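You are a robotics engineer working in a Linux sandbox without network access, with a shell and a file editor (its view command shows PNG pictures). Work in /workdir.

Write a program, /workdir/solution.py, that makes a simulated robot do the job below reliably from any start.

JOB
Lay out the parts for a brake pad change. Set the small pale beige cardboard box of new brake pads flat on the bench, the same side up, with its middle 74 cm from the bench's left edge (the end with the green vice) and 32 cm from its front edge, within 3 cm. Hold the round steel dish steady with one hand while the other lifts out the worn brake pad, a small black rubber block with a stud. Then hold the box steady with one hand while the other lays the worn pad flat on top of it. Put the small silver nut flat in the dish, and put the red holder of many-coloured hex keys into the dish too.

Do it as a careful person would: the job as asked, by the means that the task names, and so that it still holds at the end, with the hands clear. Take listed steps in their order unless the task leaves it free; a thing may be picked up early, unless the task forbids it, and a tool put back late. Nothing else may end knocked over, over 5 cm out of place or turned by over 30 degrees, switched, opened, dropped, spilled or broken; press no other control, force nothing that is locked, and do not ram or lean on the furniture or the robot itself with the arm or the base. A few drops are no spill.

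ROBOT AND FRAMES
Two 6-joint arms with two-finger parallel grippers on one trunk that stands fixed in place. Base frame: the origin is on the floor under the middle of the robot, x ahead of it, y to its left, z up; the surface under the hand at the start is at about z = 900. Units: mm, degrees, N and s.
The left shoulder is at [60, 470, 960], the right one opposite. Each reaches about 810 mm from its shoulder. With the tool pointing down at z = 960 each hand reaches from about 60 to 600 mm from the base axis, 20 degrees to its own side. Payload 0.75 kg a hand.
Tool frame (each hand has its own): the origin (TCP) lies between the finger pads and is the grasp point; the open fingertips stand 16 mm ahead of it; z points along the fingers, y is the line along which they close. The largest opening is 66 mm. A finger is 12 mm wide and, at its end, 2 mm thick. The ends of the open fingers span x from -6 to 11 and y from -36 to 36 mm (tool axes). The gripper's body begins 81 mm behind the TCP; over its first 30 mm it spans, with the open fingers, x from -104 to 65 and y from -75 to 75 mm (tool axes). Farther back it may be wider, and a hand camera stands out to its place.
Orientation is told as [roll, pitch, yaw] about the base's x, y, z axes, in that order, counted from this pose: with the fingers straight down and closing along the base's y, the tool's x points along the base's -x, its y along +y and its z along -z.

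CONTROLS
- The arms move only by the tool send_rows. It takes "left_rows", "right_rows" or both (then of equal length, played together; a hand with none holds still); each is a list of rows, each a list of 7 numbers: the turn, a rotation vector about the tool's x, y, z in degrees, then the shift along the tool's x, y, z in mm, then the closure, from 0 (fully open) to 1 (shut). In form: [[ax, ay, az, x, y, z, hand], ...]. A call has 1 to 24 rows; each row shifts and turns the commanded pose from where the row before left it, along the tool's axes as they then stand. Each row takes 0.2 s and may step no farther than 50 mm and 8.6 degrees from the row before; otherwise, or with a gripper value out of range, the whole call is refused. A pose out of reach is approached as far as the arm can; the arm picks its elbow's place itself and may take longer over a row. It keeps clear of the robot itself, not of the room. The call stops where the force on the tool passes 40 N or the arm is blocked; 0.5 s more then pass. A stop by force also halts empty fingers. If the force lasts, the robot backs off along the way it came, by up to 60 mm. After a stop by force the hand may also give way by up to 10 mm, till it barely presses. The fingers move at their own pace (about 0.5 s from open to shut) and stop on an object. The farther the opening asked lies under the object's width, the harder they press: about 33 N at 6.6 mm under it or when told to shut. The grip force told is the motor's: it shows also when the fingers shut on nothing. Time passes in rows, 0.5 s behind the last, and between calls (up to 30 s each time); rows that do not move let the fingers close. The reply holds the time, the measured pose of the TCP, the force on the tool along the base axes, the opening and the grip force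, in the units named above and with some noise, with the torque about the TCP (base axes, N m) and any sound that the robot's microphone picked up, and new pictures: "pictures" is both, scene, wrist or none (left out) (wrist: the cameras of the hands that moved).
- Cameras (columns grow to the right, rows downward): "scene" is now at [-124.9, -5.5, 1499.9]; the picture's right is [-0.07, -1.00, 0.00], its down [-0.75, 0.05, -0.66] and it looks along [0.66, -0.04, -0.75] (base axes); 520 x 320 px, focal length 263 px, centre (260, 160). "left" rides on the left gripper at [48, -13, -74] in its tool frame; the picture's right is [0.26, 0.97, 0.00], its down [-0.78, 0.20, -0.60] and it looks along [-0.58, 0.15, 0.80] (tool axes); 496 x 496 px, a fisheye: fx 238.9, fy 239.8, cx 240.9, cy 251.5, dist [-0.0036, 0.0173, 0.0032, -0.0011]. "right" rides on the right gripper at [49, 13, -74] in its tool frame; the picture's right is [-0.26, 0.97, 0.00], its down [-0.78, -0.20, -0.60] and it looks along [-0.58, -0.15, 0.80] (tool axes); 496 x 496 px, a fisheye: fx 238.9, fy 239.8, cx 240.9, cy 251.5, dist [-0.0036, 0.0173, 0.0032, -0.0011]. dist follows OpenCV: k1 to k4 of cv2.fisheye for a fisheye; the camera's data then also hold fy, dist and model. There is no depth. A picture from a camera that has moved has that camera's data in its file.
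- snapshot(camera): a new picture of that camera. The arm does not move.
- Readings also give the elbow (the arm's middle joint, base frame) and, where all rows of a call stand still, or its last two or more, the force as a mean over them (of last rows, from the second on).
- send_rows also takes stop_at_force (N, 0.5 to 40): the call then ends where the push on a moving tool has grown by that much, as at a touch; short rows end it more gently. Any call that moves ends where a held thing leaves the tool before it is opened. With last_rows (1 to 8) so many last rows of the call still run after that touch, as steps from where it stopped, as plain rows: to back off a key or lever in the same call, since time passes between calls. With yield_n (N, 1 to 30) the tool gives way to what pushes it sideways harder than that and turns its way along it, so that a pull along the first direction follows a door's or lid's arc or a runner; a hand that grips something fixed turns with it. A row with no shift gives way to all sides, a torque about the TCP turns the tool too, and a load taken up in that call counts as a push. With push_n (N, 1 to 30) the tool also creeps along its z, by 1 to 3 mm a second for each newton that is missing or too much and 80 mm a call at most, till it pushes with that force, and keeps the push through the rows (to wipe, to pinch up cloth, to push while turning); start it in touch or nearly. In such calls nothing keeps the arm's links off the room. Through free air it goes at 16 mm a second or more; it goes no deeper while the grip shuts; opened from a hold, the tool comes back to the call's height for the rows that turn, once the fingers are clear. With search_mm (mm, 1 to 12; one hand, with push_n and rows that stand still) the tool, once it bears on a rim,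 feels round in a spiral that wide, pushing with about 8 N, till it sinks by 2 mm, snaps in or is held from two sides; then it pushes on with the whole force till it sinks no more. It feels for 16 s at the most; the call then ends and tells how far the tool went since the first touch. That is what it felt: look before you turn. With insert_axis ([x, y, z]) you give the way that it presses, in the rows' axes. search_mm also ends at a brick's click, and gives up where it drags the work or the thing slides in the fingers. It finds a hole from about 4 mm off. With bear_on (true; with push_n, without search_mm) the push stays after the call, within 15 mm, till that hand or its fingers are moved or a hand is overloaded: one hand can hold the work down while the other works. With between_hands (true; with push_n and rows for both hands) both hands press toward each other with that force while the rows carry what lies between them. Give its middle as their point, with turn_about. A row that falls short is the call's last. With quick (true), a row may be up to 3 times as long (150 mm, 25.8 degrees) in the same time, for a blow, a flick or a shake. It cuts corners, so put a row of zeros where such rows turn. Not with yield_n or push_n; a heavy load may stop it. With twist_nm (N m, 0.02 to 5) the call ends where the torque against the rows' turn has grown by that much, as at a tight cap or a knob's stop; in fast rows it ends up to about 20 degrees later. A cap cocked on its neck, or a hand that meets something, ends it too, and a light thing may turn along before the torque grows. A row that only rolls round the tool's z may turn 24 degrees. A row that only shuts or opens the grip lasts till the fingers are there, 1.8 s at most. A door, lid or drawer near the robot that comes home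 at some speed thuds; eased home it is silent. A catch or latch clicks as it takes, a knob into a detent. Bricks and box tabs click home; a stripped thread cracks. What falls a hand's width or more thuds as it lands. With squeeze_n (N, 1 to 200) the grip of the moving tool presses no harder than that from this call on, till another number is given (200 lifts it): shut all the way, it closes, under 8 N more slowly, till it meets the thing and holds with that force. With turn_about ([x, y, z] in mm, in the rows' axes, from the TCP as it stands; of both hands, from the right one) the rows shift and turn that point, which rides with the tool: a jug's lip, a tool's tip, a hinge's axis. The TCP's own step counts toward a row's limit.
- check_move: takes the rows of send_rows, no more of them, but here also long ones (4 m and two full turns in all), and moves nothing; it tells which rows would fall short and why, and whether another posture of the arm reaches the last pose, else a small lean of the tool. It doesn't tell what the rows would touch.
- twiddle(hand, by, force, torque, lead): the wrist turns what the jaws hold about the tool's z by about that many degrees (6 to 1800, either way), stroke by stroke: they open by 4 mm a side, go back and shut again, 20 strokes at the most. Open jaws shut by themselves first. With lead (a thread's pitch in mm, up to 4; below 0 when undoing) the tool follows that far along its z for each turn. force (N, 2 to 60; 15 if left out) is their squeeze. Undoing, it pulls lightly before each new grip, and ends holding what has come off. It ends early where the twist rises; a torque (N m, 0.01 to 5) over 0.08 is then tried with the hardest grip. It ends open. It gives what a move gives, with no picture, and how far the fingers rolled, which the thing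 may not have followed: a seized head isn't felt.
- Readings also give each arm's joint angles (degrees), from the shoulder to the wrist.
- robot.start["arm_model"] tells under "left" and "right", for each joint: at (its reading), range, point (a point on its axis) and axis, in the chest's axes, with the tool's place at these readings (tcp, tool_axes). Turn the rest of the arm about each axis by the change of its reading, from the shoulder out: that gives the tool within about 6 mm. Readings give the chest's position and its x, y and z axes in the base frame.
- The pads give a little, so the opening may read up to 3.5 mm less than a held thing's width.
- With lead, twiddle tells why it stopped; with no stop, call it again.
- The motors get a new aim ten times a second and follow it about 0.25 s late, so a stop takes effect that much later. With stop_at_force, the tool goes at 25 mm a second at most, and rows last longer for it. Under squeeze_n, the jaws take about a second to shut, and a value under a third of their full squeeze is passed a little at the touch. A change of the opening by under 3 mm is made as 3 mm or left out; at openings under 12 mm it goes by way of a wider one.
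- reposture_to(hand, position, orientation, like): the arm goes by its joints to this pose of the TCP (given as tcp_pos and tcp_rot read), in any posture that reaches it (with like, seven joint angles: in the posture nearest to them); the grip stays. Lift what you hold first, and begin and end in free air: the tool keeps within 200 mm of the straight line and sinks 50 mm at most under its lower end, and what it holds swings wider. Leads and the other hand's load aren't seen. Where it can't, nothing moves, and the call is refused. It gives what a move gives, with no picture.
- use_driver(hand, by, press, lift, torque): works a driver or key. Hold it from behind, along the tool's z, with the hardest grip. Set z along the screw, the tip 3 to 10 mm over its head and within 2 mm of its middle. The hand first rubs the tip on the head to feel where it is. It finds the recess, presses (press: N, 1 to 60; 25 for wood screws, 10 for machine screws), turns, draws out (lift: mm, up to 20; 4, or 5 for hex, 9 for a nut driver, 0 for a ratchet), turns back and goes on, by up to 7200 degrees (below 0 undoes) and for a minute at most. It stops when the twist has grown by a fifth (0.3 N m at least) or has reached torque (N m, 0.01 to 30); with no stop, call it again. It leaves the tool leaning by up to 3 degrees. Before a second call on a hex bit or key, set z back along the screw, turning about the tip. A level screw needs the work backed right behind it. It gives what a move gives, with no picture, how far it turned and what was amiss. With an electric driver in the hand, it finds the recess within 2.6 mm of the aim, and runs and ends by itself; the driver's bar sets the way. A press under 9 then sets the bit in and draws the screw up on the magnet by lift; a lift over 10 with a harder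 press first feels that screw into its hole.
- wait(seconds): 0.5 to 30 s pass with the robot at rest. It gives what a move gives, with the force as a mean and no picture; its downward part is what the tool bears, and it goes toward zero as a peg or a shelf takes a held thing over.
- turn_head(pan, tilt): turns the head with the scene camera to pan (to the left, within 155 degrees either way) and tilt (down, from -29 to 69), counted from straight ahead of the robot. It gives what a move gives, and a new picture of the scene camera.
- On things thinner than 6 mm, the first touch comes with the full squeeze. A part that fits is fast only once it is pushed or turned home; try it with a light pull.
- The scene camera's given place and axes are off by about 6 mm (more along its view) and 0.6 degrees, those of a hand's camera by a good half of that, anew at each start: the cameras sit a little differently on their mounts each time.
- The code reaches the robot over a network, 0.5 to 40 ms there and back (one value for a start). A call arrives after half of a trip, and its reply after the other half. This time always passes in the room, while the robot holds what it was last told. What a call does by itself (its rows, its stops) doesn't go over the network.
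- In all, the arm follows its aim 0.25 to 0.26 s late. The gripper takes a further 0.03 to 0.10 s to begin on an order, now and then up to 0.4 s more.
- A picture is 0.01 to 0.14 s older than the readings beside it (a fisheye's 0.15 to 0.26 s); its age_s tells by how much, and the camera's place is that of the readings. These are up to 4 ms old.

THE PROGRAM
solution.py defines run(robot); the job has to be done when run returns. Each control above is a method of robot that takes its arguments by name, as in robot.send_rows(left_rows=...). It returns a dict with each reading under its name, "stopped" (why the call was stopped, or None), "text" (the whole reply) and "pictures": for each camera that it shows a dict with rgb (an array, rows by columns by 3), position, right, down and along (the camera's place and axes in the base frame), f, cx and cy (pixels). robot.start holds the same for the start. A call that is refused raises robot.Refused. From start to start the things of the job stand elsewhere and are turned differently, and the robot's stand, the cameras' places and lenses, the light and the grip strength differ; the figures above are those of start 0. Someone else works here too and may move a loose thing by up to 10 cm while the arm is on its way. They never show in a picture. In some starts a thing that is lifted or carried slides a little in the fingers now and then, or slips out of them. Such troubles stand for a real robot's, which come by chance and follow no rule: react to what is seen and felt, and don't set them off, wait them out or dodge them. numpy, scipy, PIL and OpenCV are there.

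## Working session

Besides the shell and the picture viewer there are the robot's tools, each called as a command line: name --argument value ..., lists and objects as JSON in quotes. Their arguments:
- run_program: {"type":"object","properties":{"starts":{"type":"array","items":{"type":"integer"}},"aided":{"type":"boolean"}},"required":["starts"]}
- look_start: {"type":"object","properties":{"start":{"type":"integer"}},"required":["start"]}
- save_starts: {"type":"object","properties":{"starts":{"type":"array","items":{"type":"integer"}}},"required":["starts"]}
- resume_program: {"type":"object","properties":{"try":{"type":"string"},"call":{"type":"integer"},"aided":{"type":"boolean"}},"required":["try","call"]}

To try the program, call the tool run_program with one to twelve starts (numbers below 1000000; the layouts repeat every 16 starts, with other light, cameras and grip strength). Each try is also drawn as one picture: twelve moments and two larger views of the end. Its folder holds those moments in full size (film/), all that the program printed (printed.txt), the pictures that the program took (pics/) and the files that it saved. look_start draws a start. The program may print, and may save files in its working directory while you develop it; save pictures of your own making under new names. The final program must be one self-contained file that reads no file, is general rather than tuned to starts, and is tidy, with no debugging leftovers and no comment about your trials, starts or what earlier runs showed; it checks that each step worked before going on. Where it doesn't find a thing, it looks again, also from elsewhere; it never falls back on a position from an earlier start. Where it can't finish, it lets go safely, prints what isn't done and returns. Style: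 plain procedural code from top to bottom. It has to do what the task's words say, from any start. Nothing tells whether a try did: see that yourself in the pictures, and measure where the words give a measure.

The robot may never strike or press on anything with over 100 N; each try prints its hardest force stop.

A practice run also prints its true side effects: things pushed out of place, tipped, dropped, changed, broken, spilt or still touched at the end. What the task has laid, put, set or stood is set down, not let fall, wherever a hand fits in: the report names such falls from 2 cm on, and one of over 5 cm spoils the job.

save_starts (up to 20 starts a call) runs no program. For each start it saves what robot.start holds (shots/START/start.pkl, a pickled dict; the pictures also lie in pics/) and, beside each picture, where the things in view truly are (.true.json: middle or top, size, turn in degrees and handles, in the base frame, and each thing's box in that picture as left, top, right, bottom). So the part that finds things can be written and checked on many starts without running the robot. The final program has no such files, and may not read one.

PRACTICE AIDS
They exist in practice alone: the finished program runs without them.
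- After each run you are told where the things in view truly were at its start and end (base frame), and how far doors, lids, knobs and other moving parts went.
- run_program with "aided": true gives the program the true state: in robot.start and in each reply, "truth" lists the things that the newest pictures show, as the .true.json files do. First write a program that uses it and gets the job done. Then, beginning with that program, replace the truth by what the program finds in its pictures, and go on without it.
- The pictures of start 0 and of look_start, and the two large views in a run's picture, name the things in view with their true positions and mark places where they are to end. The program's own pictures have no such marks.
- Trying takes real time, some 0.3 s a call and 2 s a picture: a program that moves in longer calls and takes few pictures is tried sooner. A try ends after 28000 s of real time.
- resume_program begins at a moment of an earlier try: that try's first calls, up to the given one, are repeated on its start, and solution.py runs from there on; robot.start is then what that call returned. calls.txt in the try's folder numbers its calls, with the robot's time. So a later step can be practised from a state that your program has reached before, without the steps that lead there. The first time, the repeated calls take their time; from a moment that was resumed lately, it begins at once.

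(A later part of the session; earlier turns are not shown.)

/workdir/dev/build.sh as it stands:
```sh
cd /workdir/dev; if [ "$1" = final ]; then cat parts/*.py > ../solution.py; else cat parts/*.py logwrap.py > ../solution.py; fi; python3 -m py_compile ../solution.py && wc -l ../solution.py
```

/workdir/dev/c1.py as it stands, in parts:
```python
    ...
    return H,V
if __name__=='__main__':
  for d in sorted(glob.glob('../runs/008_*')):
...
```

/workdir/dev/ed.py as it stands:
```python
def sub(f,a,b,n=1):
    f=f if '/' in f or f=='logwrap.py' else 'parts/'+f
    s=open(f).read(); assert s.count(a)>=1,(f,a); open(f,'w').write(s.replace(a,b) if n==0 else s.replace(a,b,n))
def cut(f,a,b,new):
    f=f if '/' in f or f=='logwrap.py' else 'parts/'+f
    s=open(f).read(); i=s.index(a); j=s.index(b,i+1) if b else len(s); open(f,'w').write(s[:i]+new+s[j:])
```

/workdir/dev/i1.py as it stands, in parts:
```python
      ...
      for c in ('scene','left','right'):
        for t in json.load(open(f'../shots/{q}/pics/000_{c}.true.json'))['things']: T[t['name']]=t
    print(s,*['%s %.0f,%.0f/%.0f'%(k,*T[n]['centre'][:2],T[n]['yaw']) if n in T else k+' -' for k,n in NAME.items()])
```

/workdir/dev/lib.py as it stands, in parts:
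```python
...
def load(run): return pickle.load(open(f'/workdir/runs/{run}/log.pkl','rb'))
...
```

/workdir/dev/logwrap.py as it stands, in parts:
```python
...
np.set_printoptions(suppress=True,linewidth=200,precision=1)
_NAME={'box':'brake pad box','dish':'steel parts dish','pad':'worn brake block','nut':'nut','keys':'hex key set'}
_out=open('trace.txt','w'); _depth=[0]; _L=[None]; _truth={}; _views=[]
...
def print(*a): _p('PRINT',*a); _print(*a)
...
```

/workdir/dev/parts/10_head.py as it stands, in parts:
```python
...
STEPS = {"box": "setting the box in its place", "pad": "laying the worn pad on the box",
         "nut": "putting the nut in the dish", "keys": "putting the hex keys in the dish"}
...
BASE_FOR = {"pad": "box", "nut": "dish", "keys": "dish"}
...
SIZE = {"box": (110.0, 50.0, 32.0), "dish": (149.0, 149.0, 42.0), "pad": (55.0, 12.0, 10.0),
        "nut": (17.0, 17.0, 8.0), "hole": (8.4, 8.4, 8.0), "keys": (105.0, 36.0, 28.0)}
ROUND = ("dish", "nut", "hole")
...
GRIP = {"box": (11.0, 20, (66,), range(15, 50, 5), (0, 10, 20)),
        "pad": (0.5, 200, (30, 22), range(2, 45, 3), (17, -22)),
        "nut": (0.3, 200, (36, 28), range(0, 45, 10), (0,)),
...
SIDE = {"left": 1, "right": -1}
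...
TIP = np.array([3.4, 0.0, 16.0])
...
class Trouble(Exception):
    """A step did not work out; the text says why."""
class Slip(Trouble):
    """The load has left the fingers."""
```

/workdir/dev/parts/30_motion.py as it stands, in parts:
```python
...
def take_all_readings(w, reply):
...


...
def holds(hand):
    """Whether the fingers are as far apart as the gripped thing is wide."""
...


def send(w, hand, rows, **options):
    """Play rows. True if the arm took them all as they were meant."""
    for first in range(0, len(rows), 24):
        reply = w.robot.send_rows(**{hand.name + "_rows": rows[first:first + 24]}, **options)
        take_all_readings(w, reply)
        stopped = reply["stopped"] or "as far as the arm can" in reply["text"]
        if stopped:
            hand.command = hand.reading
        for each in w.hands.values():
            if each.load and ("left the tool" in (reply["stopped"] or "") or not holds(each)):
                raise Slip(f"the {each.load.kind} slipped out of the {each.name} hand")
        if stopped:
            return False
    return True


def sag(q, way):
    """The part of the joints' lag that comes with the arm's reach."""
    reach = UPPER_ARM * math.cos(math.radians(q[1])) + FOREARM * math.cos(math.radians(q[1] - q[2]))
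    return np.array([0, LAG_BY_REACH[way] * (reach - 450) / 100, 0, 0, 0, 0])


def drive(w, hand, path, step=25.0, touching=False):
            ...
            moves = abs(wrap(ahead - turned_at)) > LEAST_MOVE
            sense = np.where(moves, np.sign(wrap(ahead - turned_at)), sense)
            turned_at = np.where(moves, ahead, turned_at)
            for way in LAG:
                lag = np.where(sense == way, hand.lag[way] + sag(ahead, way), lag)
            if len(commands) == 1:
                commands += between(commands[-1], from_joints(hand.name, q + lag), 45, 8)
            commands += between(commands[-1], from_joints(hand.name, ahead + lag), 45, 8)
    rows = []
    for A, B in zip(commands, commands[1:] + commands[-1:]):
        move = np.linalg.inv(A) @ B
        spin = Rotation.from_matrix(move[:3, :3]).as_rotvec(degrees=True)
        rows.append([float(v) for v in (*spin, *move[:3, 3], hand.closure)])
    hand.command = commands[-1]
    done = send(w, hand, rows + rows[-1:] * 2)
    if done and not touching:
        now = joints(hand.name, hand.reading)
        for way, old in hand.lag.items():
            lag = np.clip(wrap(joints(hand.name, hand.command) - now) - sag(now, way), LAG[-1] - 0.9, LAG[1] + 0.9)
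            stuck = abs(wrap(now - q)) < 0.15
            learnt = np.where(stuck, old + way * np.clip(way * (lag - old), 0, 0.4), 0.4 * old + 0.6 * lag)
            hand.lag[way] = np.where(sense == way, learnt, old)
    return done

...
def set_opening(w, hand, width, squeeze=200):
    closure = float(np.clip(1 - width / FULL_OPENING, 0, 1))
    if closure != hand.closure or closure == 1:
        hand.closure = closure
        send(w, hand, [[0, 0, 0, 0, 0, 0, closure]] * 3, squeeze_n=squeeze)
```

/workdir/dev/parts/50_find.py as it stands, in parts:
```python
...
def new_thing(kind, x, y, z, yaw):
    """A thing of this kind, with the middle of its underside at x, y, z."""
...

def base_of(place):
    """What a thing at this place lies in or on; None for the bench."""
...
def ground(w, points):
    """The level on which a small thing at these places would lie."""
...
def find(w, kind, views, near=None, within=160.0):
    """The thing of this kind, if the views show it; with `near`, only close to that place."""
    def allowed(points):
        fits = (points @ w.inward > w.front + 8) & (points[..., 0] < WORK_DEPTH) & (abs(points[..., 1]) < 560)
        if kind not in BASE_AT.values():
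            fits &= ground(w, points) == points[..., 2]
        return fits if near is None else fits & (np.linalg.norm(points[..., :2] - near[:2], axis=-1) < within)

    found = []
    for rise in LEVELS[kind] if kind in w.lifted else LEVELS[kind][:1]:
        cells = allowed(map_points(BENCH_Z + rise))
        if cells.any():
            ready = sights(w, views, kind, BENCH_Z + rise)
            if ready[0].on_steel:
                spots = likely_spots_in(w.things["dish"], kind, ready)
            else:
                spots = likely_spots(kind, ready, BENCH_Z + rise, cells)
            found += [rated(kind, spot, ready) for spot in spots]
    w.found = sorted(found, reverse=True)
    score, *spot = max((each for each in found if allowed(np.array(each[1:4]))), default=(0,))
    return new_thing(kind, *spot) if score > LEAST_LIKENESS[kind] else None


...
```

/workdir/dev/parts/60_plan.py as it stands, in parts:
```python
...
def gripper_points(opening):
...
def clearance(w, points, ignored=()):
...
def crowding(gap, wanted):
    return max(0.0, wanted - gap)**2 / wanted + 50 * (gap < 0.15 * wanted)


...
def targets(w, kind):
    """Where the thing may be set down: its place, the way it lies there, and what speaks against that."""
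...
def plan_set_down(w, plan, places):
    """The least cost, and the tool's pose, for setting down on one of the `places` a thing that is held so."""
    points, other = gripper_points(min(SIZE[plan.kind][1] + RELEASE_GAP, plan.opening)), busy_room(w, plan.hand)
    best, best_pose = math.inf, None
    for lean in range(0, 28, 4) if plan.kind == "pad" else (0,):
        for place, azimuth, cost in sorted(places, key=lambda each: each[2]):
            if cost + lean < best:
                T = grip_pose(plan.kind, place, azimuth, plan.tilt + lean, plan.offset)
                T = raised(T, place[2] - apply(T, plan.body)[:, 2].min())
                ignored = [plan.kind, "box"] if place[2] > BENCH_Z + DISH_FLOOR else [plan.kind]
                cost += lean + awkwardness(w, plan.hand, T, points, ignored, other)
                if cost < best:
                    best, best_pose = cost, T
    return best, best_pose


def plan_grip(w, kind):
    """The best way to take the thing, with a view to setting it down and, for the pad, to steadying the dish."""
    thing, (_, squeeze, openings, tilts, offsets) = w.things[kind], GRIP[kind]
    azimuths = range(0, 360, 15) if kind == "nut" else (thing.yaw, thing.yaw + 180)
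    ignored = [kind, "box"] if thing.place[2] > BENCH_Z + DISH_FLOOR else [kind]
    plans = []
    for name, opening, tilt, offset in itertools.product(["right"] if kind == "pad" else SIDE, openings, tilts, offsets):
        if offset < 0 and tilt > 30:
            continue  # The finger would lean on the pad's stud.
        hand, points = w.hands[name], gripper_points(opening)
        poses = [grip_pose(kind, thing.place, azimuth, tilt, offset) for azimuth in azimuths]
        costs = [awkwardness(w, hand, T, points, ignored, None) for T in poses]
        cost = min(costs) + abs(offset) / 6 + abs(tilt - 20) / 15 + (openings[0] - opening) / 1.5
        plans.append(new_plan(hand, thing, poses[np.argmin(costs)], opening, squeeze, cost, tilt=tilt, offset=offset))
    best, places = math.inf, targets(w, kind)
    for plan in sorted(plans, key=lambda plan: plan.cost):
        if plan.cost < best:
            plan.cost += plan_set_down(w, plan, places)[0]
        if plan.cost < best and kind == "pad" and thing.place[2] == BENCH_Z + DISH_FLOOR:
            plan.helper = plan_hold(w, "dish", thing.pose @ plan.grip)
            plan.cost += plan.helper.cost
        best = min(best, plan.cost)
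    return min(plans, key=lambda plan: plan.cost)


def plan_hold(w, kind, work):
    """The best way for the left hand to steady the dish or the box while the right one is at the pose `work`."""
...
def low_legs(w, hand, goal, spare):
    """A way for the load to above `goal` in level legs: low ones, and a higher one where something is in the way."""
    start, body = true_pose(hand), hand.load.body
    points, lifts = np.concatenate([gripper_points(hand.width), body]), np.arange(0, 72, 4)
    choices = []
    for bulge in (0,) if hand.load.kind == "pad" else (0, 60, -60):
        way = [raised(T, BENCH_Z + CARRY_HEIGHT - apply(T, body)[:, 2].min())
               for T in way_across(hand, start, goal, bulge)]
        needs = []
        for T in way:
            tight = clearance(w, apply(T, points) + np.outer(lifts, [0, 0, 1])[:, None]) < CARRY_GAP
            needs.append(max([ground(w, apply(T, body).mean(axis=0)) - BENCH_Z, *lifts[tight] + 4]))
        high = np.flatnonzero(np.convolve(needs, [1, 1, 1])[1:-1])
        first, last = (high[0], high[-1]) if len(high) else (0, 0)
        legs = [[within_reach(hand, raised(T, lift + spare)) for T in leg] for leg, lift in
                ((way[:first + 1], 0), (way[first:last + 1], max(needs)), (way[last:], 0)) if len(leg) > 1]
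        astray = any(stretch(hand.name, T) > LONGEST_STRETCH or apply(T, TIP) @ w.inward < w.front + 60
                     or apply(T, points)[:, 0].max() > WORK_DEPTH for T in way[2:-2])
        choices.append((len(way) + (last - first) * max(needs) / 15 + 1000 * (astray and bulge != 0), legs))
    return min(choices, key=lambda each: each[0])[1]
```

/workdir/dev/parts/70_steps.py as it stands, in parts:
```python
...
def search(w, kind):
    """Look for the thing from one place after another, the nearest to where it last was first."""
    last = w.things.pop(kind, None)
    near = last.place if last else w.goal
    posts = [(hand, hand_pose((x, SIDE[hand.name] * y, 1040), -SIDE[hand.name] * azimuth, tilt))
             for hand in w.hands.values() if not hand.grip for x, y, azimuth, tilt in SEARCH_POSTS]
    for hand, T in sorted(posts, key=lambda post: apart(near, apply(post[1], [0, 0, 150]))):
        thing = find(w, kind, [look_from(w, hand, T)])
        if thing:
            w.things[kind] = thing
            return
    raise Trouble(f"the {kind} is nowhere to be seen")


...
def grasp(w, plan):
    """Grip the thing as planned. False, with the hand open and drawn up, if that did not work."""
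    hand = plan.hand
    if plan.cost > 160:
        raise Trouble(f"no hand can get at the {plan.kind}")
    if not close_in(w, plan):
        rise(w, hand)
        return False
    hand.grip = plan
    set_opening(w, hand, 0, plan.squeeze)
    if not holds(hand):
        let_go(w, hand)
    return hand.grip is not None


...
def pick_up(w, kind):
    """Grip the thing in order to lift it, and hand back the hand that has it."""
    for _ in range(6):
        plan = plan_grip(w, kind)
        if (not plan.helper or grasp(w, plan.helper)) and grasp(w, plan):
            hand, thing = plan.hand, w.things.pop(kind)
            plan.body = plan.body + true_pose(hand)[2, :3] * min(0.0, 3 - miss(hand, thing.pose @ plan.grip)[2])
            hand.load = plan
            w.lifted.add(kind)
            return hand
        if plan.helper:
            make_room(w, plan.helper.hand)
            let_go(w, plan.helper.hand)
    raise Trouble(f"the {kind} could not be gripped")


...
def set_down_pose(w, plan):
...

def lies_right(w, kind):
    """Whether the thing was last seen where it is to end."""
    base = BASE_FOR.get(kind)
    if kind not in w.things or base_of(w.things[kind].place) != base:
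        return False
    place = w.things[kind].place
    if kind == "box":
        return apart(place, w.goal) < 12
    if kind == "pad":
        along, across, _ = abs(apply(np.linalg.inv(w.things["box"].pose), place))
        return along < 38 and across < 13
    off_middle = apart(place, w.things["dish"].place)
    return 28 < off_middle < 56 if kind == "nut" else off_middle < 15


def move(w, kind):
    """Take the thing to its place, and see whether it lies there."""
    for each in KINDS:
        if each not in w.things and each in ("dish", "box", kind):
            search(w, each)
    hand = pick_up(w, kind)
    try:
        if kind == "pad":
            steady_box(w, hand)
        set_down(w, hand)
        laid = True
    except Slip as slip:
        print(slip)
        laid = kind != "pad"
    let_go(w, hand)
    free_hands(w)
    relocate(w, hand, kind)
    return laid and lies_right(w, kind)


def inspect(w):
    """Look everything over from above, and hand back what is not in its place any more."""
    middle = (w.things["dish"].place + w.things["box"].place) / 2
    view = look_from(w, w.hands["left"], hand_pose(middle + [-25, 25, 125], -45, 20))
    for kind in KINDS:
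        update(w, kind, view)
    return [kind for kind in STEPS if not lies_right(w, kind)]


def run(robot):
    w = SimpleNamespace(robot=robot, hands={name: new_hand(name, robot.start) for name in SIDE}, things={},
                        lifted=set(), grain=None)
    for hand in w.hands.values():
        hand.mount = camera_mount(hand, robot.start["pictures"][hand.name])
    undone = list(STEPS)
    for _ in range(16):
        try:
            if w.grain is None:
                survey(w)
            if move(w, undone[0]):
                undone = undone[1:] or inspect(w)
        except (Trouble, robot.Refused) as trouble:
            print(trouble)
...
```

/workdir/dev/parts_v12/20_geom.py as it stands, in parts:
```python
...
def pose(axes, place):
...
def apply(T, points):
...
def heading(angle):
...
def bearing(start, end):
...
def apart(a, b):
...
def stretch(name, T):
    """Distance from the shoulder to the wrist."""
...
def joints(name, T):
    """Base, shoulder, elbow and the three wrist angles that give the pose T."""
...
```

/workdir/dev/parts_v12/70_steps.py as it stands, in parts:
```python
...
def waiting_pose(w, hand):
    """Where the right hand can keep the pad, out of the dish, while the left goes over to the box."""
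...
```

```bash
cd /workdir/dev; python3 - <<'E'
from ed import *
cut('30_motion.py','def send(','def sag(','''def send(w, hand, commands, **options):
    """Command these poses, one a row. True if the arm took them all as they were meant."""
    for first in range(0, len(commands), 24):
        rows = []
        for command in commands[first:first + 24]:
            move, hand.command = np.linalg.inv(hand.command) @ command, command
            spin = Rotation.from_matrix(move[:3, :3]).as_rotvec(degrees=True)
            rows.append([float(v) for v in (*spin, *move[:3, 3], hand.closure)])
        reply = w.robot.send_rows(**{hand.name + "_rows": rows}, **options)
        take_all_readings(w, reply)
        why = reply["stopped"] or ""
        stopped = why or "as far as the arm can" in reply["text"]
        for each in w.hands.values():
            if stopped and each is hand or each.name + " hand" in why:
                each.command = each.reading
        for each in w.hands.values():
            if each.load and ("left the tool" in why or not holds(each)):
                raise Slip(f"The {each.load.kind} slipped out of the {each.name} hand.")
        if stopped:
            return False
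    return True


''')
cut('30_motion.py','    rows = []\n    for A, B in zip','    if done and not','''    done = send(w, hand, commands[1:] + commands[-1:] * 3)
''')
sub('30_motion.py','send(w, hand, [[0, 0, 0, 0, 0, 0, closure]] * 3, squeeze_n=squeeze)','send(w, hand, [hand.command] * 3, squeeze_n=squeeze)')
cut('70_steps.py','def lies_right','    hand = pick_up(w, kind)','''def lies_right(w, kind, slack=0):
    """Whether the thing was last seen where it is to end."""
    if kind not in w.things or base_of(w.things[kind].place) != BASE_FOR.get(kind):
        return False
    place = w.things[kind].place
    if kind == "box":
        return apart(place, w.goal) < 10 + slack
    if kind == "pad":
        along, across, _ = abs(apply(np.linalg.inv(w.things["box"].pose), place))
        return along < 38 + slack and across < 13 + slack
    off_middle = apart(place, w.things["dish"].place)
    return abs(off_middle - 42) < 14 + slack if kind == "nut" else off_middle < 15 + slack


def move(w, kind):
    """Take the thing to its place, and see whether it lies there."""
    for each in ("dish", "box", kind):
        if each not in w.things:
            search(w, each)
    if kind != "pad" and lies_right(w, kind):
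        return True
''')
sub('70_steps.py','if not lies_right(w, kind)]','if not lies_right(w, kind, 6)]')
sub('70_steps.py','''    raise Trouble(f"the {kind} is nowhere''','''    w.anywhere.add(kind)
    raise Trouble(f"the {kind} is nowhere''')
sub('70_steps.py','w.lifted.add','w.anywhere.add'); sub('70_steps.py','lifted=set()','anywhere=set()'); sub('50_find.py','w.lifted','w.anywhere'); sub('./lib.py','lifted=','anywhere=')
import re
for f in ('40_vision.py','70_steps.py'):
    s=open('parts/'+f).read()
    s=re.sub(r'Trouble\((f?)"(\w)([^"]*)"\)',lambda m:'Trouble(%s"%s%s.")'%(m[1],m[2].upper(),m[3]),s); open('parts/'+f,'w').write(s)
E
sh build.sh; cat > d1.py <<'E'
from lib import *
import json,time,sys
NAME={'box':'brake pad box','dish':'steel parts dish','pad':'worn brake block','nut':'nut','keys':'hex key set'}
def world(s):
    T={}
    for q in (s,s+16):
      for c in ('scene','left','right'):
        for t in json.load(open(f'../shots/{q}/pics/000_{c}.true.json'))['things']: T[t['name']]=t
    w=SimpleNamespace(hands={n:SimpleNamespace(name=n,grip=None,load=None,off_axes=np.eye(3),off_place=np.zeros(3)) for n in SIDE},things={},inward=np.array([1.,0,0]),front=250)
    d=T[NAME['dish']]['centre']
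    for k in ('box','dish','nut','keys'): t=T[NAME[k]]; w.things[k]=new_thing(k,*t['centre'][:2],900.,0 if k in ROUND else t['yaw'])
    w.things['pad']=new_thing('pad',*d[:2],914.,-90); w.goal=np.array([555,60,900.])
    return w
def tip(h,T):
    z=T[:3,2]; return 'az%.0f t%.0f s%.0f'%(math.degrees(math.atan2(z[1],z[0])),math.degrees(math.acos(-z[2])),stretch(h.name,T))
def put(h,p,T): h.grip=p; h.reading=T; h.width=SIZE[p.kind][1] if p.kind!='dish' else 4
def legs(w,h,T):
    L=low_legs(w,h,T,0); h.reading=L[-1][-1]
    return ' '.join('%dx%d'%(len(l),round(apply(l[0],h.load.body)[:,2].min()-900)) for l in L)
def gap(A,oa,B,ob): return cKDTree(apply(A,gripper_points(oa))).query(apply(B,gripper_points(ob)))[0].min()
def do(w,k):
    out=[]; p=plan_grip(w,k); G=w.things[k].pose@p.grip; h=p.hand; L=w.hands['left']
    out.append('| %s %s %.0f o%d/%d %s c%.0f'%(k,h.name[0],p.cost,p.offset,p.opening,tip(h,G),clearance(w,apply(G,gripper_points(p.opening)),[k])))
    if p.helper:
        H=w.things['dish'].pose@p.helper.grip; put(L,p.helper,H); out.append('hold %.0f %s tw%.0f gap %.0f'%(p.helper.cost,tip(L,H),joints('left',H)[5],gap(H,34,G,p.opening)))
    w.things.pop(k); put(h,p,G); h.load=p
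    if k=='pad':
        W=waiting_pose(w,h); out.append('wait %s %s'%(apply(W,TIP)[:2].round(),legs(w,h,W))); L.grip=None
        q=plan_hold(w,'box',set_down_pose(w,p)); H=w.things['box'].pose@q.grip; put(L,q,H); out.append('hold %.0f %s'%(q.cost,tip(L,H)))
    c,T=plan_set_down(w,p,targets(w,k)); out.append('> %.0f %s [%s]'%(c,tip(h,T),legs(w,h,T)))
    if k=='pad': out.append('gap %.0f'%gap(H,50,T,28))
    Q=T@np.linalg.inv(p.grip); w.things[k]=new_thing(k,*Q[:2,3],ground(w,Q[:3,3]),bearing([0,0],Q[:2,0]))
    for x in w.hands.values(): x.grip=x.load=None
    return ' '.join(out)
if __name__=='__main__':
  for s in range(16):
    w=world(s); t0=time.time()
    print(s,*[do(w,k) for k in STEPS],round(time.time()-t0),flush=True)
E
python3 d1.py
```

```text
1428 ../solution.py
0 | box l 4 o0/66 az-90 t40 s369 c82 > 1 az-80 t40 s560 [9x18 10x26 4x18] | pad r 44 o17/30 az90 t32 s503 c2 hold 11 az-90 t22 s526 tw-38 gap 23 wait [ 494. -118.] 11x58 hold 1 az-80 t41 s533 > 19 az60 t44 s574 [15x50] gap 45 | nut l 3 o0/36 az-30 t30 s453 c42 > 2 az-60 t30 s564 [9x18 13x58] | keys r 5 o8/58 az77 t20 s484 c100 > 3 az10 t20 s546 [9x18 12x58] 9
1 | box l 4 o0/66 az-90 t40 s376 c100 > 1 az-80 t40 s560 [22x18] | pad r 44 o17/30 az90 t32 s503 c2 hold 11 az-90 t22 s526 tw-38 gap 23 wait [ 409. -153.] 11x58 hold 1 az-80 t41 s533 > 19 az60 t44 s574 [21x58] gap 45 | nut l 3 o0/36 az-60 t30 s316 c100 > 2 az-60 t30 s564 [10x18 14x58] | keys r 4 o8/58 az106 t20 s526 c100 > 1 az5 t20 s551 [10x18 14x58] 9
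2 | box l 4 o0/66 az-90 t40 s405 c79 > 1 az-80 t40 s560 [17x18] | pad r 44 o17/30 az90 t32 s503 c2 hold 11 az-90 t22 s526 tw-38 gap 23 wait [ 440. -149.] 11x58 hold 1 az-80 t41 s533 > 19 az60 t44 s574 [19x58] gap 45 | nut l 3 o0/36 az-60 t30 s362 c90 > 2 az-60 t30 s564 [6x18 14x58] | keys r 3 o8/58 az36 t20 s479 c52 > 1 az5 t20 s551 [5x18 12x58] 8
3 | box l 4 o0/66 az-90 t40 s393 c100 > 1 az-80 t40 s560 [24x18] | pad r 44 o17/30 az90 t32 s503 c2 hold 11 az-90 t22 s526 tw-38 gap 23 wait [ 409. -153.] 11x58 hold 1 az-80 t41 s533 > 19 az60 t44 s574 [21x58] gap 45 | nut l 3 o0/36 az-60 t30 s361 c89 > 2 az-60 t30 s564 [6x18 14x58] | keys r 8 o0/58 az0 t15 s547 c9 > 6 az0 t15 s572 [13x58] 9
4 | box l 4 o0/66 az-90 t40 s458 c100 > 1 az-80 t40 s560 [16x18] | pad r 44 o17/30 az90 t32 s503 c2 hold 11 az-90 t22 s526 tw-38 gap 23 wait [ 445. -152.] 11x58 hold 1 az-80 t41 s533 > 19 az60 t44 s574 [19x58] gap 45 | nut l 3 o0/36 az-60 t30 s293 c100 > 2 az-60 t30 s564 [13x18 14x58] | keys r 4 o8/58 az115 t20 s555 c100 > 1 az5 t20 s551 [10x18 14x58] 9
5 | box l 4 o0/66 az-90 t40 s471 c82 > 1 az-80 t40 s560 [11x18] | pad r 44 o17/30 az90 t32 s503 c2 hold 11 az-90 t22 s526 tw-38 gap 23 wait [ 494. -118.] 11x58 hold 1 az-80 t41 s533 > 19 az60 t44 s574 [15x50] gap 45 | nut l 3 o0/36 az-60 t30 s347 c100 > 2 az-60 t30 s564 [8x18 14x58] | keys r 4 o8/58 az102 t20 s508 c100 > 1 az5 t20 s551 [8x18 14x58] 9
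6 | box l 4 o0/66 az-90 t40 s411 c57 > 1 az-80 t40 s560 [21x18] | pad r 44 o17/30 az90 t32 s503 c2 hold 11 az-90 t22 s526 tw-38 gap 23 wait [ 494. -118.] 10x58 2x18 hold 1 az-80 t41 s533 > 19 az60 t44 s574 [3x18 13x50] gap 45 | nut l 3 o0/36 az-45 t30 s330 c100 > 2 az-60 t30 s564 [9x18 14x58] | keys r 4 o8/58 az-16 t20 s483 c50 > 2 az10 t20 s546 [6x18 13x58] 8
7 | box l 4 o0/66 az-90 t40 s410 c85 > 1 az-80 t40 s560 [16x18] | pad r 44 o17/30 az90 t32 s503 c2 hold 11 az-90 t22 s526 tw-38 gap 23 wait [ 494. -118.] 10x58 2x18 hold 1 az-80 t41 s533 > 19 az60 t44 s574 [3x18 13x50] gap 45 | nut l 3 o0/36 az-45 t30 s414 c33 > 2 az-60 t30 s564 [14x58] | keys r 4 o8/58 az58 t20 s475 c100 > 2 az10 t20 s546 [9x18 12x58] 8
8 | box l 4 o0/66 az-90 t40 s454 c100 > 1 az-80 t40 s560 [16x18] | pad r 51 o17/30 az90 t32 s446 c2 hold 18 az-70 t22 s572 tw-74 gap 18 wait [ 469. -237.] 10x58 2x18 hold 1 az-80 t41 s533 > 19 az60 t44 s574 [3x18 23x58] gap 45 | nut r 3 o0/36 az30 t20 s543 c19 > 3 az120 t20 s521 [8x18 12x58] | keys r 4 o8/58 az81 t20 s532 c31 > 3 az50 t20 s456 [3x18 12x58] 8
9 | box l 4 o0/66 az-90 t40 s424 c28 > 1 az-80 t40 s560 [20x18] | pad r 44 o17/30 az90 t32 s503 c2 hold 11 az-90 t22 s526 tw-38 gap 23 wait [ 494. -118.] 10x58 2x18 hold 1 az-80 t41 s533 > 19 az60 t44 s574 [3x18 13x50] gap 45 | nut l 3 o0/36 az-45 t30 s317 c100 > 2 az-60 t30 s564 [11x18 14x58] | keys r 4 o8/58 az-49 t20 s503 c79 > 2 az10 t20 s546 [10x18 12x58] 8
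10 | box l 4 o0/66 az-90 t40 s395 c22 > 1 az-80 t40 s560 [2x18 10x26 12x18] | pad r 44 o17/30 az90 t32 s503 c2 hold 11 az-90 t22 s526 tw-38 gap 23 wait [ 440. -149.] 11x58 hold 1 az-80 t41 s533 > 19 az60 t44 s574 [2x18 18x58] gap 45 | nut l 3 o0/36 az-45 t30 s430 c63 > 2 az-60 t30 s564 [6x18 13x58] | keys r 4 o8/58 az99 t20 s519 c100 > 2 az10 t20 s546 [7x18 14x58] 8
11 | box l 4 o0/66 az-90 t40 s458 c98 > 1 az-80 t40 s560 [16x18] | pad r 44 o17/30 az90 t32 s503 c2 hold 11 az-90 t22 s526 tw-38 gap 23 wait [ 409. -153.] 11x58 hold 1 az-80 t41 s533 > 19 az60 t44 s574 [21x58] gap 45 | nut l 3 o0/36 az-45 t30 s319 c100 > 2 az-60 t30 s564 [11x18 14x58] | keys r 8 o0/58 az0 t10 s561 c12 > 7 az60 t10 s571 [2x18 12x58] 8
12 | box l 4 o0/66 az-90 t40 s417 c25 > 1 az-80 t40 s560 [16x18] | pad r 44 o17/30 az90 t32 s503 c2 hold 11 az-90 t22 s526 tw-38 gap 23 wait [ 469. -137.] 11x58 hold 1 az-80 t41 s533 > 19 az60 t44 s574 [17x54] gap 45 | nut l 3 o0/36 az-30 t30 s408 c100 > 2 az-60 t30 s564 [13x18 13x58] | keys r 4 o8/58 az64 t20 s490 c65 > 3 az10 t20 s546 [6x18 12x58] 8
13 | box l 4 o0/66 az-90 t40 s408 c100 > 1 az-80 t40 s560 [18x18] | pad r 44 o17/30 az90 t32 s503 c2 hold 11 az-90 t22 s526 tw-38 gap 23 wait [ 409. -153.] 11x58 hold 1 az-80 t41 s533 > 19 az60 t44 s574 [21x58] gap 45 | nut l 3 o0/36 az-45 t30 s429 c16 > 2 az-60 t30 s564 [13x58] | keys r 8 o0/58 az0 t10 s561 c12 > 7 az60 t10 s571 [2x18 12x58] 7
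14 | box l 4 o0/66 az-90 t40 s460 c37 > 1 az-80 t40 s560 [19x18] | pad r 44 o17/30 az90 t32 s536 c2 hold 11 az-90 t22 s495 tw-31 gap 23 wait [ 409. -103.] 11x58 hold 1 az-80 t41 s533 > 20 az65 t44 s579 [18x58] gap 47 | nut l 3 o0/36 az-60 t20 s450 c17 > 3 az-60 t20 s562 [14x58] | keys r 15 o0/58 az0 t20 s566 c6 > 9 az55 t20 s571 [2x18 12x58] 6
15 | box l 4 o0/66 az-90 t40 s363 c100 > 1 az-80 t40 s560 [10x18 10x26 3x18] | pad r 44 o17/30 az90 t32 s503 c2 hold 11 az-90 t22 s526 tw-38 gap 23 wait [ 409. -153.] 11x58 hold 1 az-80 t41 s533 > 19 az60 t44 s574 [21x58] gap 45 | nut l 3 o0/36 az-30 t30 s469 c24 > 2 az-60 t30 s564 [10x18 16x58] | keys r 7 o0/58 az0 t10 s561 c12 > 6 az60 t10 s571 [2x18 12x58] 8
```

```bash
cd /workdir/dev; python3 - <<'E'
from ed import *
sub('10_head.py','(17, -22)','(14, -22)')
sub('60_plan.py','''        first, last = (high[0], high[-1]) if len(high) else (0, 0)
''','''        first, last = (high[0], high[-1]) if len(high) else (0, 0)
        first, last = first if first > 2 else 0, last if last < len(way) - 3 else len(way) - 1
''')
E
cat > d2.py <<'E'
from d1 import *
for s in (0,8,14):
  for r,a,dy in [(0,0,0)]+[(r,a,dy) for a,r,dy in ((0,30,8),(45,36,0),(90,32,0),(135,38,-8),(180,36,6),(180,46,0),(225,38,0),(270,32,0),(315,36,10))]:
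    w=world(s); t0=time.time(); w.things['box']=new_thing('box',555,60,900.,100)
    d=w.things['dish'].place; w.things['pad']=new_thing('pad',*(d+r*heading(a))[:2],914.,-90+dy)
    try: print(s,r,a,do(w,'pad'),round(time.time()-t0),flush=True)
    except Trouble as e: print(s,r,a,e)
E
python3 d2.py
```

```text
0 0 0 | pad r 42 o14/22 az90 t35 s497 c2 hold 6 az-90 t22 s526 tw-38 gap 29 wait [ 496. -116.] 11x58 hold 1 az-80 t45 s524 > 17 az60 t43 s580 [15x50] gap 51 4
0 30 0 | pad r 75 o-22/30 az98 t29 s566 c3 hold 26 az-40 t22 s493 tw-111 gap 14 wait [519. -88.] 11x58 hold 1 az-80 t49 s516 > 36 az55 t53 s579 [14x50] gap 50 3
0 36 45 | pad r 53 o14/22 az90 t35 s532 c2 hold 17 az-50 t22 s490 tw84 gap 19 wait [ 496. -116.] 11x58 hold 1 az-80 t45 s524 > 17 az60 t43 s580 [15x50] gap 51 3
0 32 90 | pad r 29 o14/30 az90 t44 s496 c4 hold 9 az-90 t22 s526 tw-38 gap 25 wait [ 446. -149.] 14x58 hold 1 az-80 t45 s524 > 8 az60 t44 s577 [19x58] gap 52 3
0 38 135 | pad r 73 o14/22 az82 t26 s513 c4 hold 32 az-110 t22 s569 tw-18 gap 8 wait [ 496. -116.] 14x58 hold 1 az-80 t41 s533 > 26 az60 t42 s578 [14x50] gap 49 5
0 36 180 | pad r 79 o14/30 az96 t44 s462 c-1 hold 0 az-100 t22 s546 tw-27 gap 53 wait [ 446. -149.] 12x58 hold 1 az-80 t45 s524 > 8 az60 t44 s577 [19x58] gap 52 7
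0 46 180 | pad r 79 o14/30 az90 t41 s449 c0 hold 0 az-100 t22 s546 tw-27 gap 49 wait [ 500. -118.] 14x58 hold 1 az-80 t45 s524 > 11 az55 t41 s580 [15x50] gap 50 7
0 38 225 | pad r 80 o14/30 az90 t44 s439 c-1 hold 0 az-100 t22 s546 tw-27 gap 78 wait [ 446. -149.] 10x58 hold 1 az-80 t45 s524 > 8 az60 t44 s577 [19x58] gap 52 7
0 32 270 | pad r 71 o-22/30 az90 t29 s515 c8 hold 28 az-80 t22 s510 tw-50 gap 10 wait [519. -88.] 11x58 hold 1 az-80 t49 s516 > 36 az55 t53 s579 [14x50] gap 50 5
0 36 315 | pad r 72 o-22/22 az100 t29 s548 c2 hold 16 az-30 t22 s506 tw53 gap 19 wait [519. -88.] 11x58 hold 1 az-80 t49 s516 > 36 az55 t53 s579 [14x50] gap 50 5
8 0 0 | pad r 48 o14/22 az90 t35 s441 c2 hold 12 az-70 t22 s572 tw-74 gap 24 wait [ 471. -235.] 11x58 hold 1 az-80 t45 s524 > 17 az60 t43 s580 [25x58] gap 51 7
8 30 0 | pad r 77 o-22/30 az98 t29 s506 c3 hold 27 az-50 t22 s570 tw78 gap 11 wait [ 494. -207.] 11x58 hold 1 az-80 t49 s516 > 36 az55 t53 s579 [24x58] gap 50 7
8 36 45 | pad r 54 o14/22 az90 t35 s474 c2 hold 18 az-50 t22 s570 tw78 gap 19 wait [ 471. -235.] 12x58 hold 1 az-80 t45 s524 > 17 az60 t43 s580 [25x58] gap 51 6
8 32 90 | pad r 35 o14/30 az90 t44 s438 c4 hold 15 az-70 t22 s572 tw-74 gap 21 wait [ 475. -237.] 14x58 hold 1 az-80 t45 s524 > 8 az60 t44 s577 [25x58] gap 52 5
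8 38 135 | pad r 91 o14/30 az82 t44 s396 c-0 hold 14 az-80 t22 s582 tw-61 gap 25 wait [ 475. -237.] 14x58 hold 1 az-80 t45 s524 > 8 az60 t44 s577 [25x58] gap 52 6
8 36 180 | pad r 81 o14/30 az96 t44 s407 c-1 hold 2 az-70 t22 s572 tw-74 gap 44 wait [ 475. -237.] 13x58 hold 1 az-80 t45 s524 > 8 az60 t44 s577 [25x58] gap 52 5
8 46 180 | pad r 82 o14/30 az90 t44 s384 c-1 hold 2 az-70 t22 s572 tw-74 gap 44 wait [ 475. -237.] 14x58 hold 1 az-80 t45 s524 > 8 az60 t44 s577 [25x58] gap 52 5
8 38 225 | pad r 81 o14/30 az90 t44 s388 c-1 hold 2 az-60 t22 s568 tw-88 gap 64 wait [ 475. -237.] 11x58 hold 1 az-80 t45 s524 > 8 az60 t44 s577 [25x58] gap 52 5
8 32 270 | pad r 73 o-22/30 az90 t29 s456 c8 hold 30 az-60 t22 s568 tw-88 gap 9 wait [ 494. -207.] 10x58 hold 1 az-80 t49 s516 > 36 az55 t53 s579 [24x58] gap 50 5
8 36 315 | pad r 81 o14/30 az100 t44 s460 c-1 hold 2 az-60 t22 s568 tw-88 gap 78 wait [ 475. -237.] 8x58 hold 1 az-80 t45 s524 > 8 az60 t44 s577 [25x58] gap 52 5
14 0 0 | pad r 42 o14/22 az90 t35 s530 c2 hold 6 az-90 t22 s495 tw-31 gap 29 wait [ 411. -101.] 11x58 hold 1 az-80 t45 s524 > 17 az60 t43 s580 [18x58] gap 51 4
14 30 0 | pad r 78 o14/30 az98 t44 s547 c-1 hold 0 az-100 t22 s516 tw-21 gap 47 wait [ 415. -103.] 12x58 hold 1 az-80 t41 s533 > 8 az60 t44 s572 [17x58] gap 51 1
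14 36 45 | pad r 53 o14/22 az90 t35 s565 c2 hold 17 az-50 t22 s452 tw88 gap 19 wait [ 411. -101.] 14x58 hold 1 az-80 t45 s524 > 17 az60 t43 s580 [18x58] gap 51 2
14 32 90 | pad r 29 o14/30 az90 t44 s529 c4 hold 9 az-90 t22 s495 tw-31 gap 25 wait [ 415. -103.] 14x58 hold 1 az-80 t41 s533 > 8 az60 t44 s572 [17x58] gap 51 3
14 38 135 | pad r 72 o14/22 az82 t26 s550 c4 hold 31 az-110 t22 s540 tw-12 gap 8 wait [ 411. -101.] 14x58 hold 1 az-80 t41 s533 > 26 az60 t46 s571 [18x58] gap 48 3
14 36 180 | pad r 79 o14/30 az96 t44 s495 c-1 hold 0 az-110 t22 s540 tw-12 gap 55 wait [ 415. -103.] 12x58 hold 1 az-80 t41 s533 > 8 az60 t44 s572 [17x58] gap 51 4
14 46 180 | pad r 79 o14/30 az90 t41 s484 c0 hold 0 az-110 t22 s540 tw-12 gap 53 wait [ 415. -103.] 12x58 hold 1 az-80 t41 s533 > 11 az60 t41 s581 [17x58] gap 45 3
14 38 225 | pad r 80 o14/30 az90 t44 s471 c-1 hold 0 az-110 t22 s540 tw-12 gap 78 wait [ 415. -103.] 9x58 hold 1 az-80 t41 s533 > 8 az60 t44 s572 [17x58] gap 51 4
14 32 270 | pad r 71 o-22/30 az90 t29 s550 c8 hold 27 az-80 t22 s478 tw-44 gap 10 wait [428. -69.] 9x58 hold 1 az-80 t49 s516 > 36 az55 t53 s579 [17x54] gap 50 3
14 36 315 | pad r 76 o-22/22 az100 t29 s581 c2 hold 16 az-30 t22 s466 tw56 gap 19 wait [428. -69.] 10x58 hold 1 az-80 t49 s516 > 36 az55 t53 s579 [17x54] gap 50 2
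```

```bash
cd /workdir/dev; python3 - <<'E'
from ed import *
sub('60_plan.py','''    return max(0.0, wanted - gap)**2 / wanted + 50 * (gap < 0.15 * wanted)
''','''    """What it costs to have less than the wanted gap; steeply more for next to none."""
    short = max(0.0, 1 - gap / wanted)
    return wanted * (short**2 + 3 * short**7) + 100 * (short > 0.93)
''')
sub('70_steps.py','plan.cost > 160','plan.cost > 260')
E
sed -i 's/for s in (0,8,14)/for s in (0,)/' d2.py; python3 d2.py; python3 d1.py | sed -E 's/\| pad.*\| nut/| nut/'
```

```text
0 0 0 | pad r 53 o14/22 az90 t35 s497 c2 hold 6 az-90 t22 s526 tw-38 gap 29 wait [ 496. -116.] 11x58 hold 1 az-80 t45 s524 > 17 az60 t43 s580 [15x50] gap 51 5
0 30 0 | pad r 94 o-22/22 az98 t29 s566 c5 hold 41 az-40 t22 s493 tw-111 gap 14 wait [519. -88.] 11x58 hold 1 az-80 t49 s516 > 36 az55 t53 s579 [14x50] gap 50 2
0 36 45 | pad r 67 o14/22 az90 t32 s540 c4 hold 27 az-50 t22 s490 tw84 gap 15 wait [ 496. -116.] 11x58 hold 1 az-80 t41 s533 > 20 az60 t44 s577 [15x50] gap 44 3
0 32 90 | pad r 33 o14/30 az90 t44 s496 c4 hold 10 az-90 t22 s526 tw-38 gap 25 wait [ 446. -149.] 14x58 hold 1 az-80 t45 s524 > 8 az60 t44 s577 [19x58] gap 52 4
0 38 135 | pad r 104 o14/22 az82 t32 s494 c2 hold 47 az-110 t22 s569 tw-18 gap 11 wait [ 496. -116.] 14x58 hold 1 az-80 t41 s533 > 20 az60 t44 s577 [15x50] gap 44 3
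0 36 180 | pad r 121 o-22/22 az96 t29 s519 c2 hold 51 az-110 t22 s569 tw-18 gap 11 wait [519. -88.] 15x58 hold 1 az-80 t49 s516 > 36 az55 t53 s579 [14x50] gap 50 2
0 46 180 | pad r 165 o14/30 az90 t41 s449 c0 hold 0 az-100 t22 s546 tw-27 gap 49 wait [ 500. -118.] 14x58 hold 1 az-80 t45 s524 > 11 az55 t41 s580 [15x50] gap 50 1
0 38 225 | pad r 146 o-22/22 az90 t26 s509 c2 hold 69 az-120 t22 s593 tw-11 gap 9 wait [519. -88.] 13x58 hold 1 az-80 t49 s516 > 40 az55 t50 s588 [14x50] gap 50 2
0 32 270 | pad r 94 o-22/30 az90 t29 s515 c8 hold 51 az-80 t22 s510 tw-50 gap 10 wait [519. -88.] 11x58 hold 1 az-80 t49 s516 > 36 az55 t53 s579 [14x50] gap 50 2
0 36 315 | pad r 83 o-22/22 az100 t26 s555 c4 hold 22 az-30 t22 s506 tw53 gap 17 wait [519. -88.] 11x58 hold 1 az-80 t49 s516 > 40 az55 t50 s588 [14x50] gap 50 2
0 | box l 4 o0/66 az-90 t40 s369 c82 > 1 az-80 t40 s560 [9x18 10x26 4x18] | nut l 3 o0/36 az-30 t30 s453 c42 > 2 az-60 t30 s564 [9x18 13x58] | keys r 5 o8/58 az77 t20 s484 c100 > 3 az10 t20 s546 [9x18 12x58] 10
1 | box l 4 o0/66 az-90 t40 s376 c100 > 1 az-80 t40 s560 [22x18] | nut l 3 o0/36 az-60 t30 s316 c100 > 2 az-60 t30 s564 [10x18 14x58] | keys r 4 o8/58 az106 t20 s526 c100 > 1 az5 t20 s551 [10x18 14x58] 11
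2 | box l 4 o0/66 az-90 t40 s405 c79 > 1 az-80 t40 s560 [17x18] | nut l 3 o0/36 az-60 t30 s362 c90 > 2 az-60 t30 s564 [6x18 14x58] | keys r 3 o8/58 az36 t20 s479 c52 > 1 az5 t20 s551 [5x18 12x58] 11
3 | box l 4 o0/66 az-90 t40 s393 c100 > 1 az-80 t40 s560 [24x18] | nut l 3 o0/36 az-60 t30 s361 c89 > 2 az-60 t30 s564 [6x18 14x58] | keys r 8 o0/58 az0 t15 s547 c9 > 6 az0 t15 s572 [13x58] 12
4 | box l 4 o0/66 az-90 t40 s458 c100 > 1 az-80 t40 s560 [16x18] | nut l 3 o0/36 az-60 t30 s293 c100 > 2 az-60 t30 s564 [13x18 14x58] | keys r 4 o8/58 az115 t20 s555 c100 > 1 az5 t20 s551 [10x18 14x58] 10
5 | box l 4 o0/66 az-90 t40 s471 c82 > 1 az-80 t40 s560 [11x18] | nut l 3 o0/36 az-60 t30 s347 c100 > 2 az-60 t30 s564 [8x18 14x58] | keys r 4 o8/58 az102 t20 s508 c100 > 1 az5 t20 s551 [8x18 14x58] 11
6 | box l 4 o0/66 az-90 t40 s411 c57 > 1 az-80 t40 s560 [21x18] | nut l 3 o0/36 az-45 t30 s330 c100 > 2 az-60 t30 s564 [9x18 14x58] | keys r 4 o8/58 az-16 t20 s483 c50 > 2 az10 t20 s546 [6x18 13x58] 11
7 | box l 4 o0/66 az-90 t40 s410 c85 > 1 az-80 t40 s560 [16x18] | nut l 3 o0/36 az-45 t30 s414 c33 > 2 az-60 t30 s564 [14x58] | keys r 4 o8/58 az58 t20 s475 c100 > 2 az10 t20 s546 [9x18 12x58] 11
8 | box l 4 o0/66 az-90 t40 s454 c100 > 1 az-80 t40 s560 [16x18] | nut r 3 o0/36 az30 t20 s543 c19 > 3 az120 t20 s521 [8x18 12x58] | keys r 4 o8/58 az81 t20 s532 c31 > 3 az50 t20 s456 [14x58] 11
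9 | box l 4 o0/66 az-90 t40 s424 c28 > 1 az-80 t40 s560 [20x18] | nut l 3 o0/36 az-45 t30 s317 c100 > 2 az-60 t30 s564 [11x18 14x58] | keys r 4 o8/58 az-49 t20 s503 c79 > 2 az10 t20 s546 [10x18 12x58] 11
10 | box l 4 o0/66 az-90 t40 s395 c22 > 1 az-80 t40 s560 [11x26 12x18] | nut l 3 o0/36 az-45 t30 s430 c63 > 2 az-60 t30 s564 [6x18 13x58] | keys r 4 o8/58 az99 t20 s519 c100 > 2 az10 t20 s546 [7x18 14x58] 13
11 | box l 4 o0/66 az-90 t40 s458 c98 > 1 az-80 t40 s560 [16x18] | nut l 3 o0/36 az-45 t30 s319 c100 > 2 az-60 t30 s564 [11x18 14x58] | keys r 8 o0/58 az0 t10 s561 c12 > 7 az60 t10 s571 [13x58] 11
12 | box l 4 o0/66 az-90 t40 s417 c25 > 1 az-80 t40 s560 [16x18] | nut l 3 o0/36 az-30 t30 s408 c100 > 2 az-60 t30 s564 [13x18 13x58] | keys r 4 o8/58 az64 t20 s490 c65 > 3 az10 t20 s546 [6x18 12x58] 11
13 | box l 4 o0/66 az-90 t40 s408 c100 > 1 az-80 t40 s560 [18x18] | nut l 3 o0/36 az-45 t30 s429 c16 > 2 az-60 t30 s564 [13x58] | keys r 8 o0/58 az0 t10 s561 c12 > 7 az60 t10 s571 [13x58] 11
14 | box l 4 o0/66 az-90 t40 s460 c37 > 1 az-80 t40 s560 [19x18] | nut l 3 o0/36 az-60 t20 s450 c17 > 3 az-60 t20 s562 [14x58] | keys r 17 o0/58 az0 t20 s566 c6 > 10 az55 t20 s571 [13x58] 9
15 | box l 4 o0/66 az-90 t40 s363 c100 > 1 az-80 t40 s560 [10x18 12x26] | nut l 3 o0/36 az-30 t30 s469 c24 > 2 az-60 t30 s564 [10x18 16x58] | keys r 7 o0/58 az0 t10 s561 c12 > 6 az60 t10 s571 [13x58] 12
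```

```bash
cd /workdir/dev; python3 - <<'E'
from ed import *
sub('60_plan.py','if cost + lean < best:','if cost + lean / 2 < best:')
sub('60_plan.py','cost += lean + awk','cost += lean / 2 + awk')
sub('60_plan.py','(openings[0] - opening) / 1.5','openings[0] - opening')
E
sed -i 's/for r,a,dy in \[(0,0,0)\]+/for r,a,dy in [(0,0,0)] or /' d2.py; python3 d2.py; sed -i 's/\[(0,0,0)\] or /[(0,0,0)]+/' d2.py; sh build.sh
```

```text
0 0 0 | pad r 49 o14/30 az90 t32 s505 c3 hold 16 az-90 t22 s526 tw-38 gap 20 wait [ 496. -116.] 11x58 hold 1 az-80 t41 s533 > 14 az60 t44 s577 [15x50] gap 44 7
1431 ../solution.py
```

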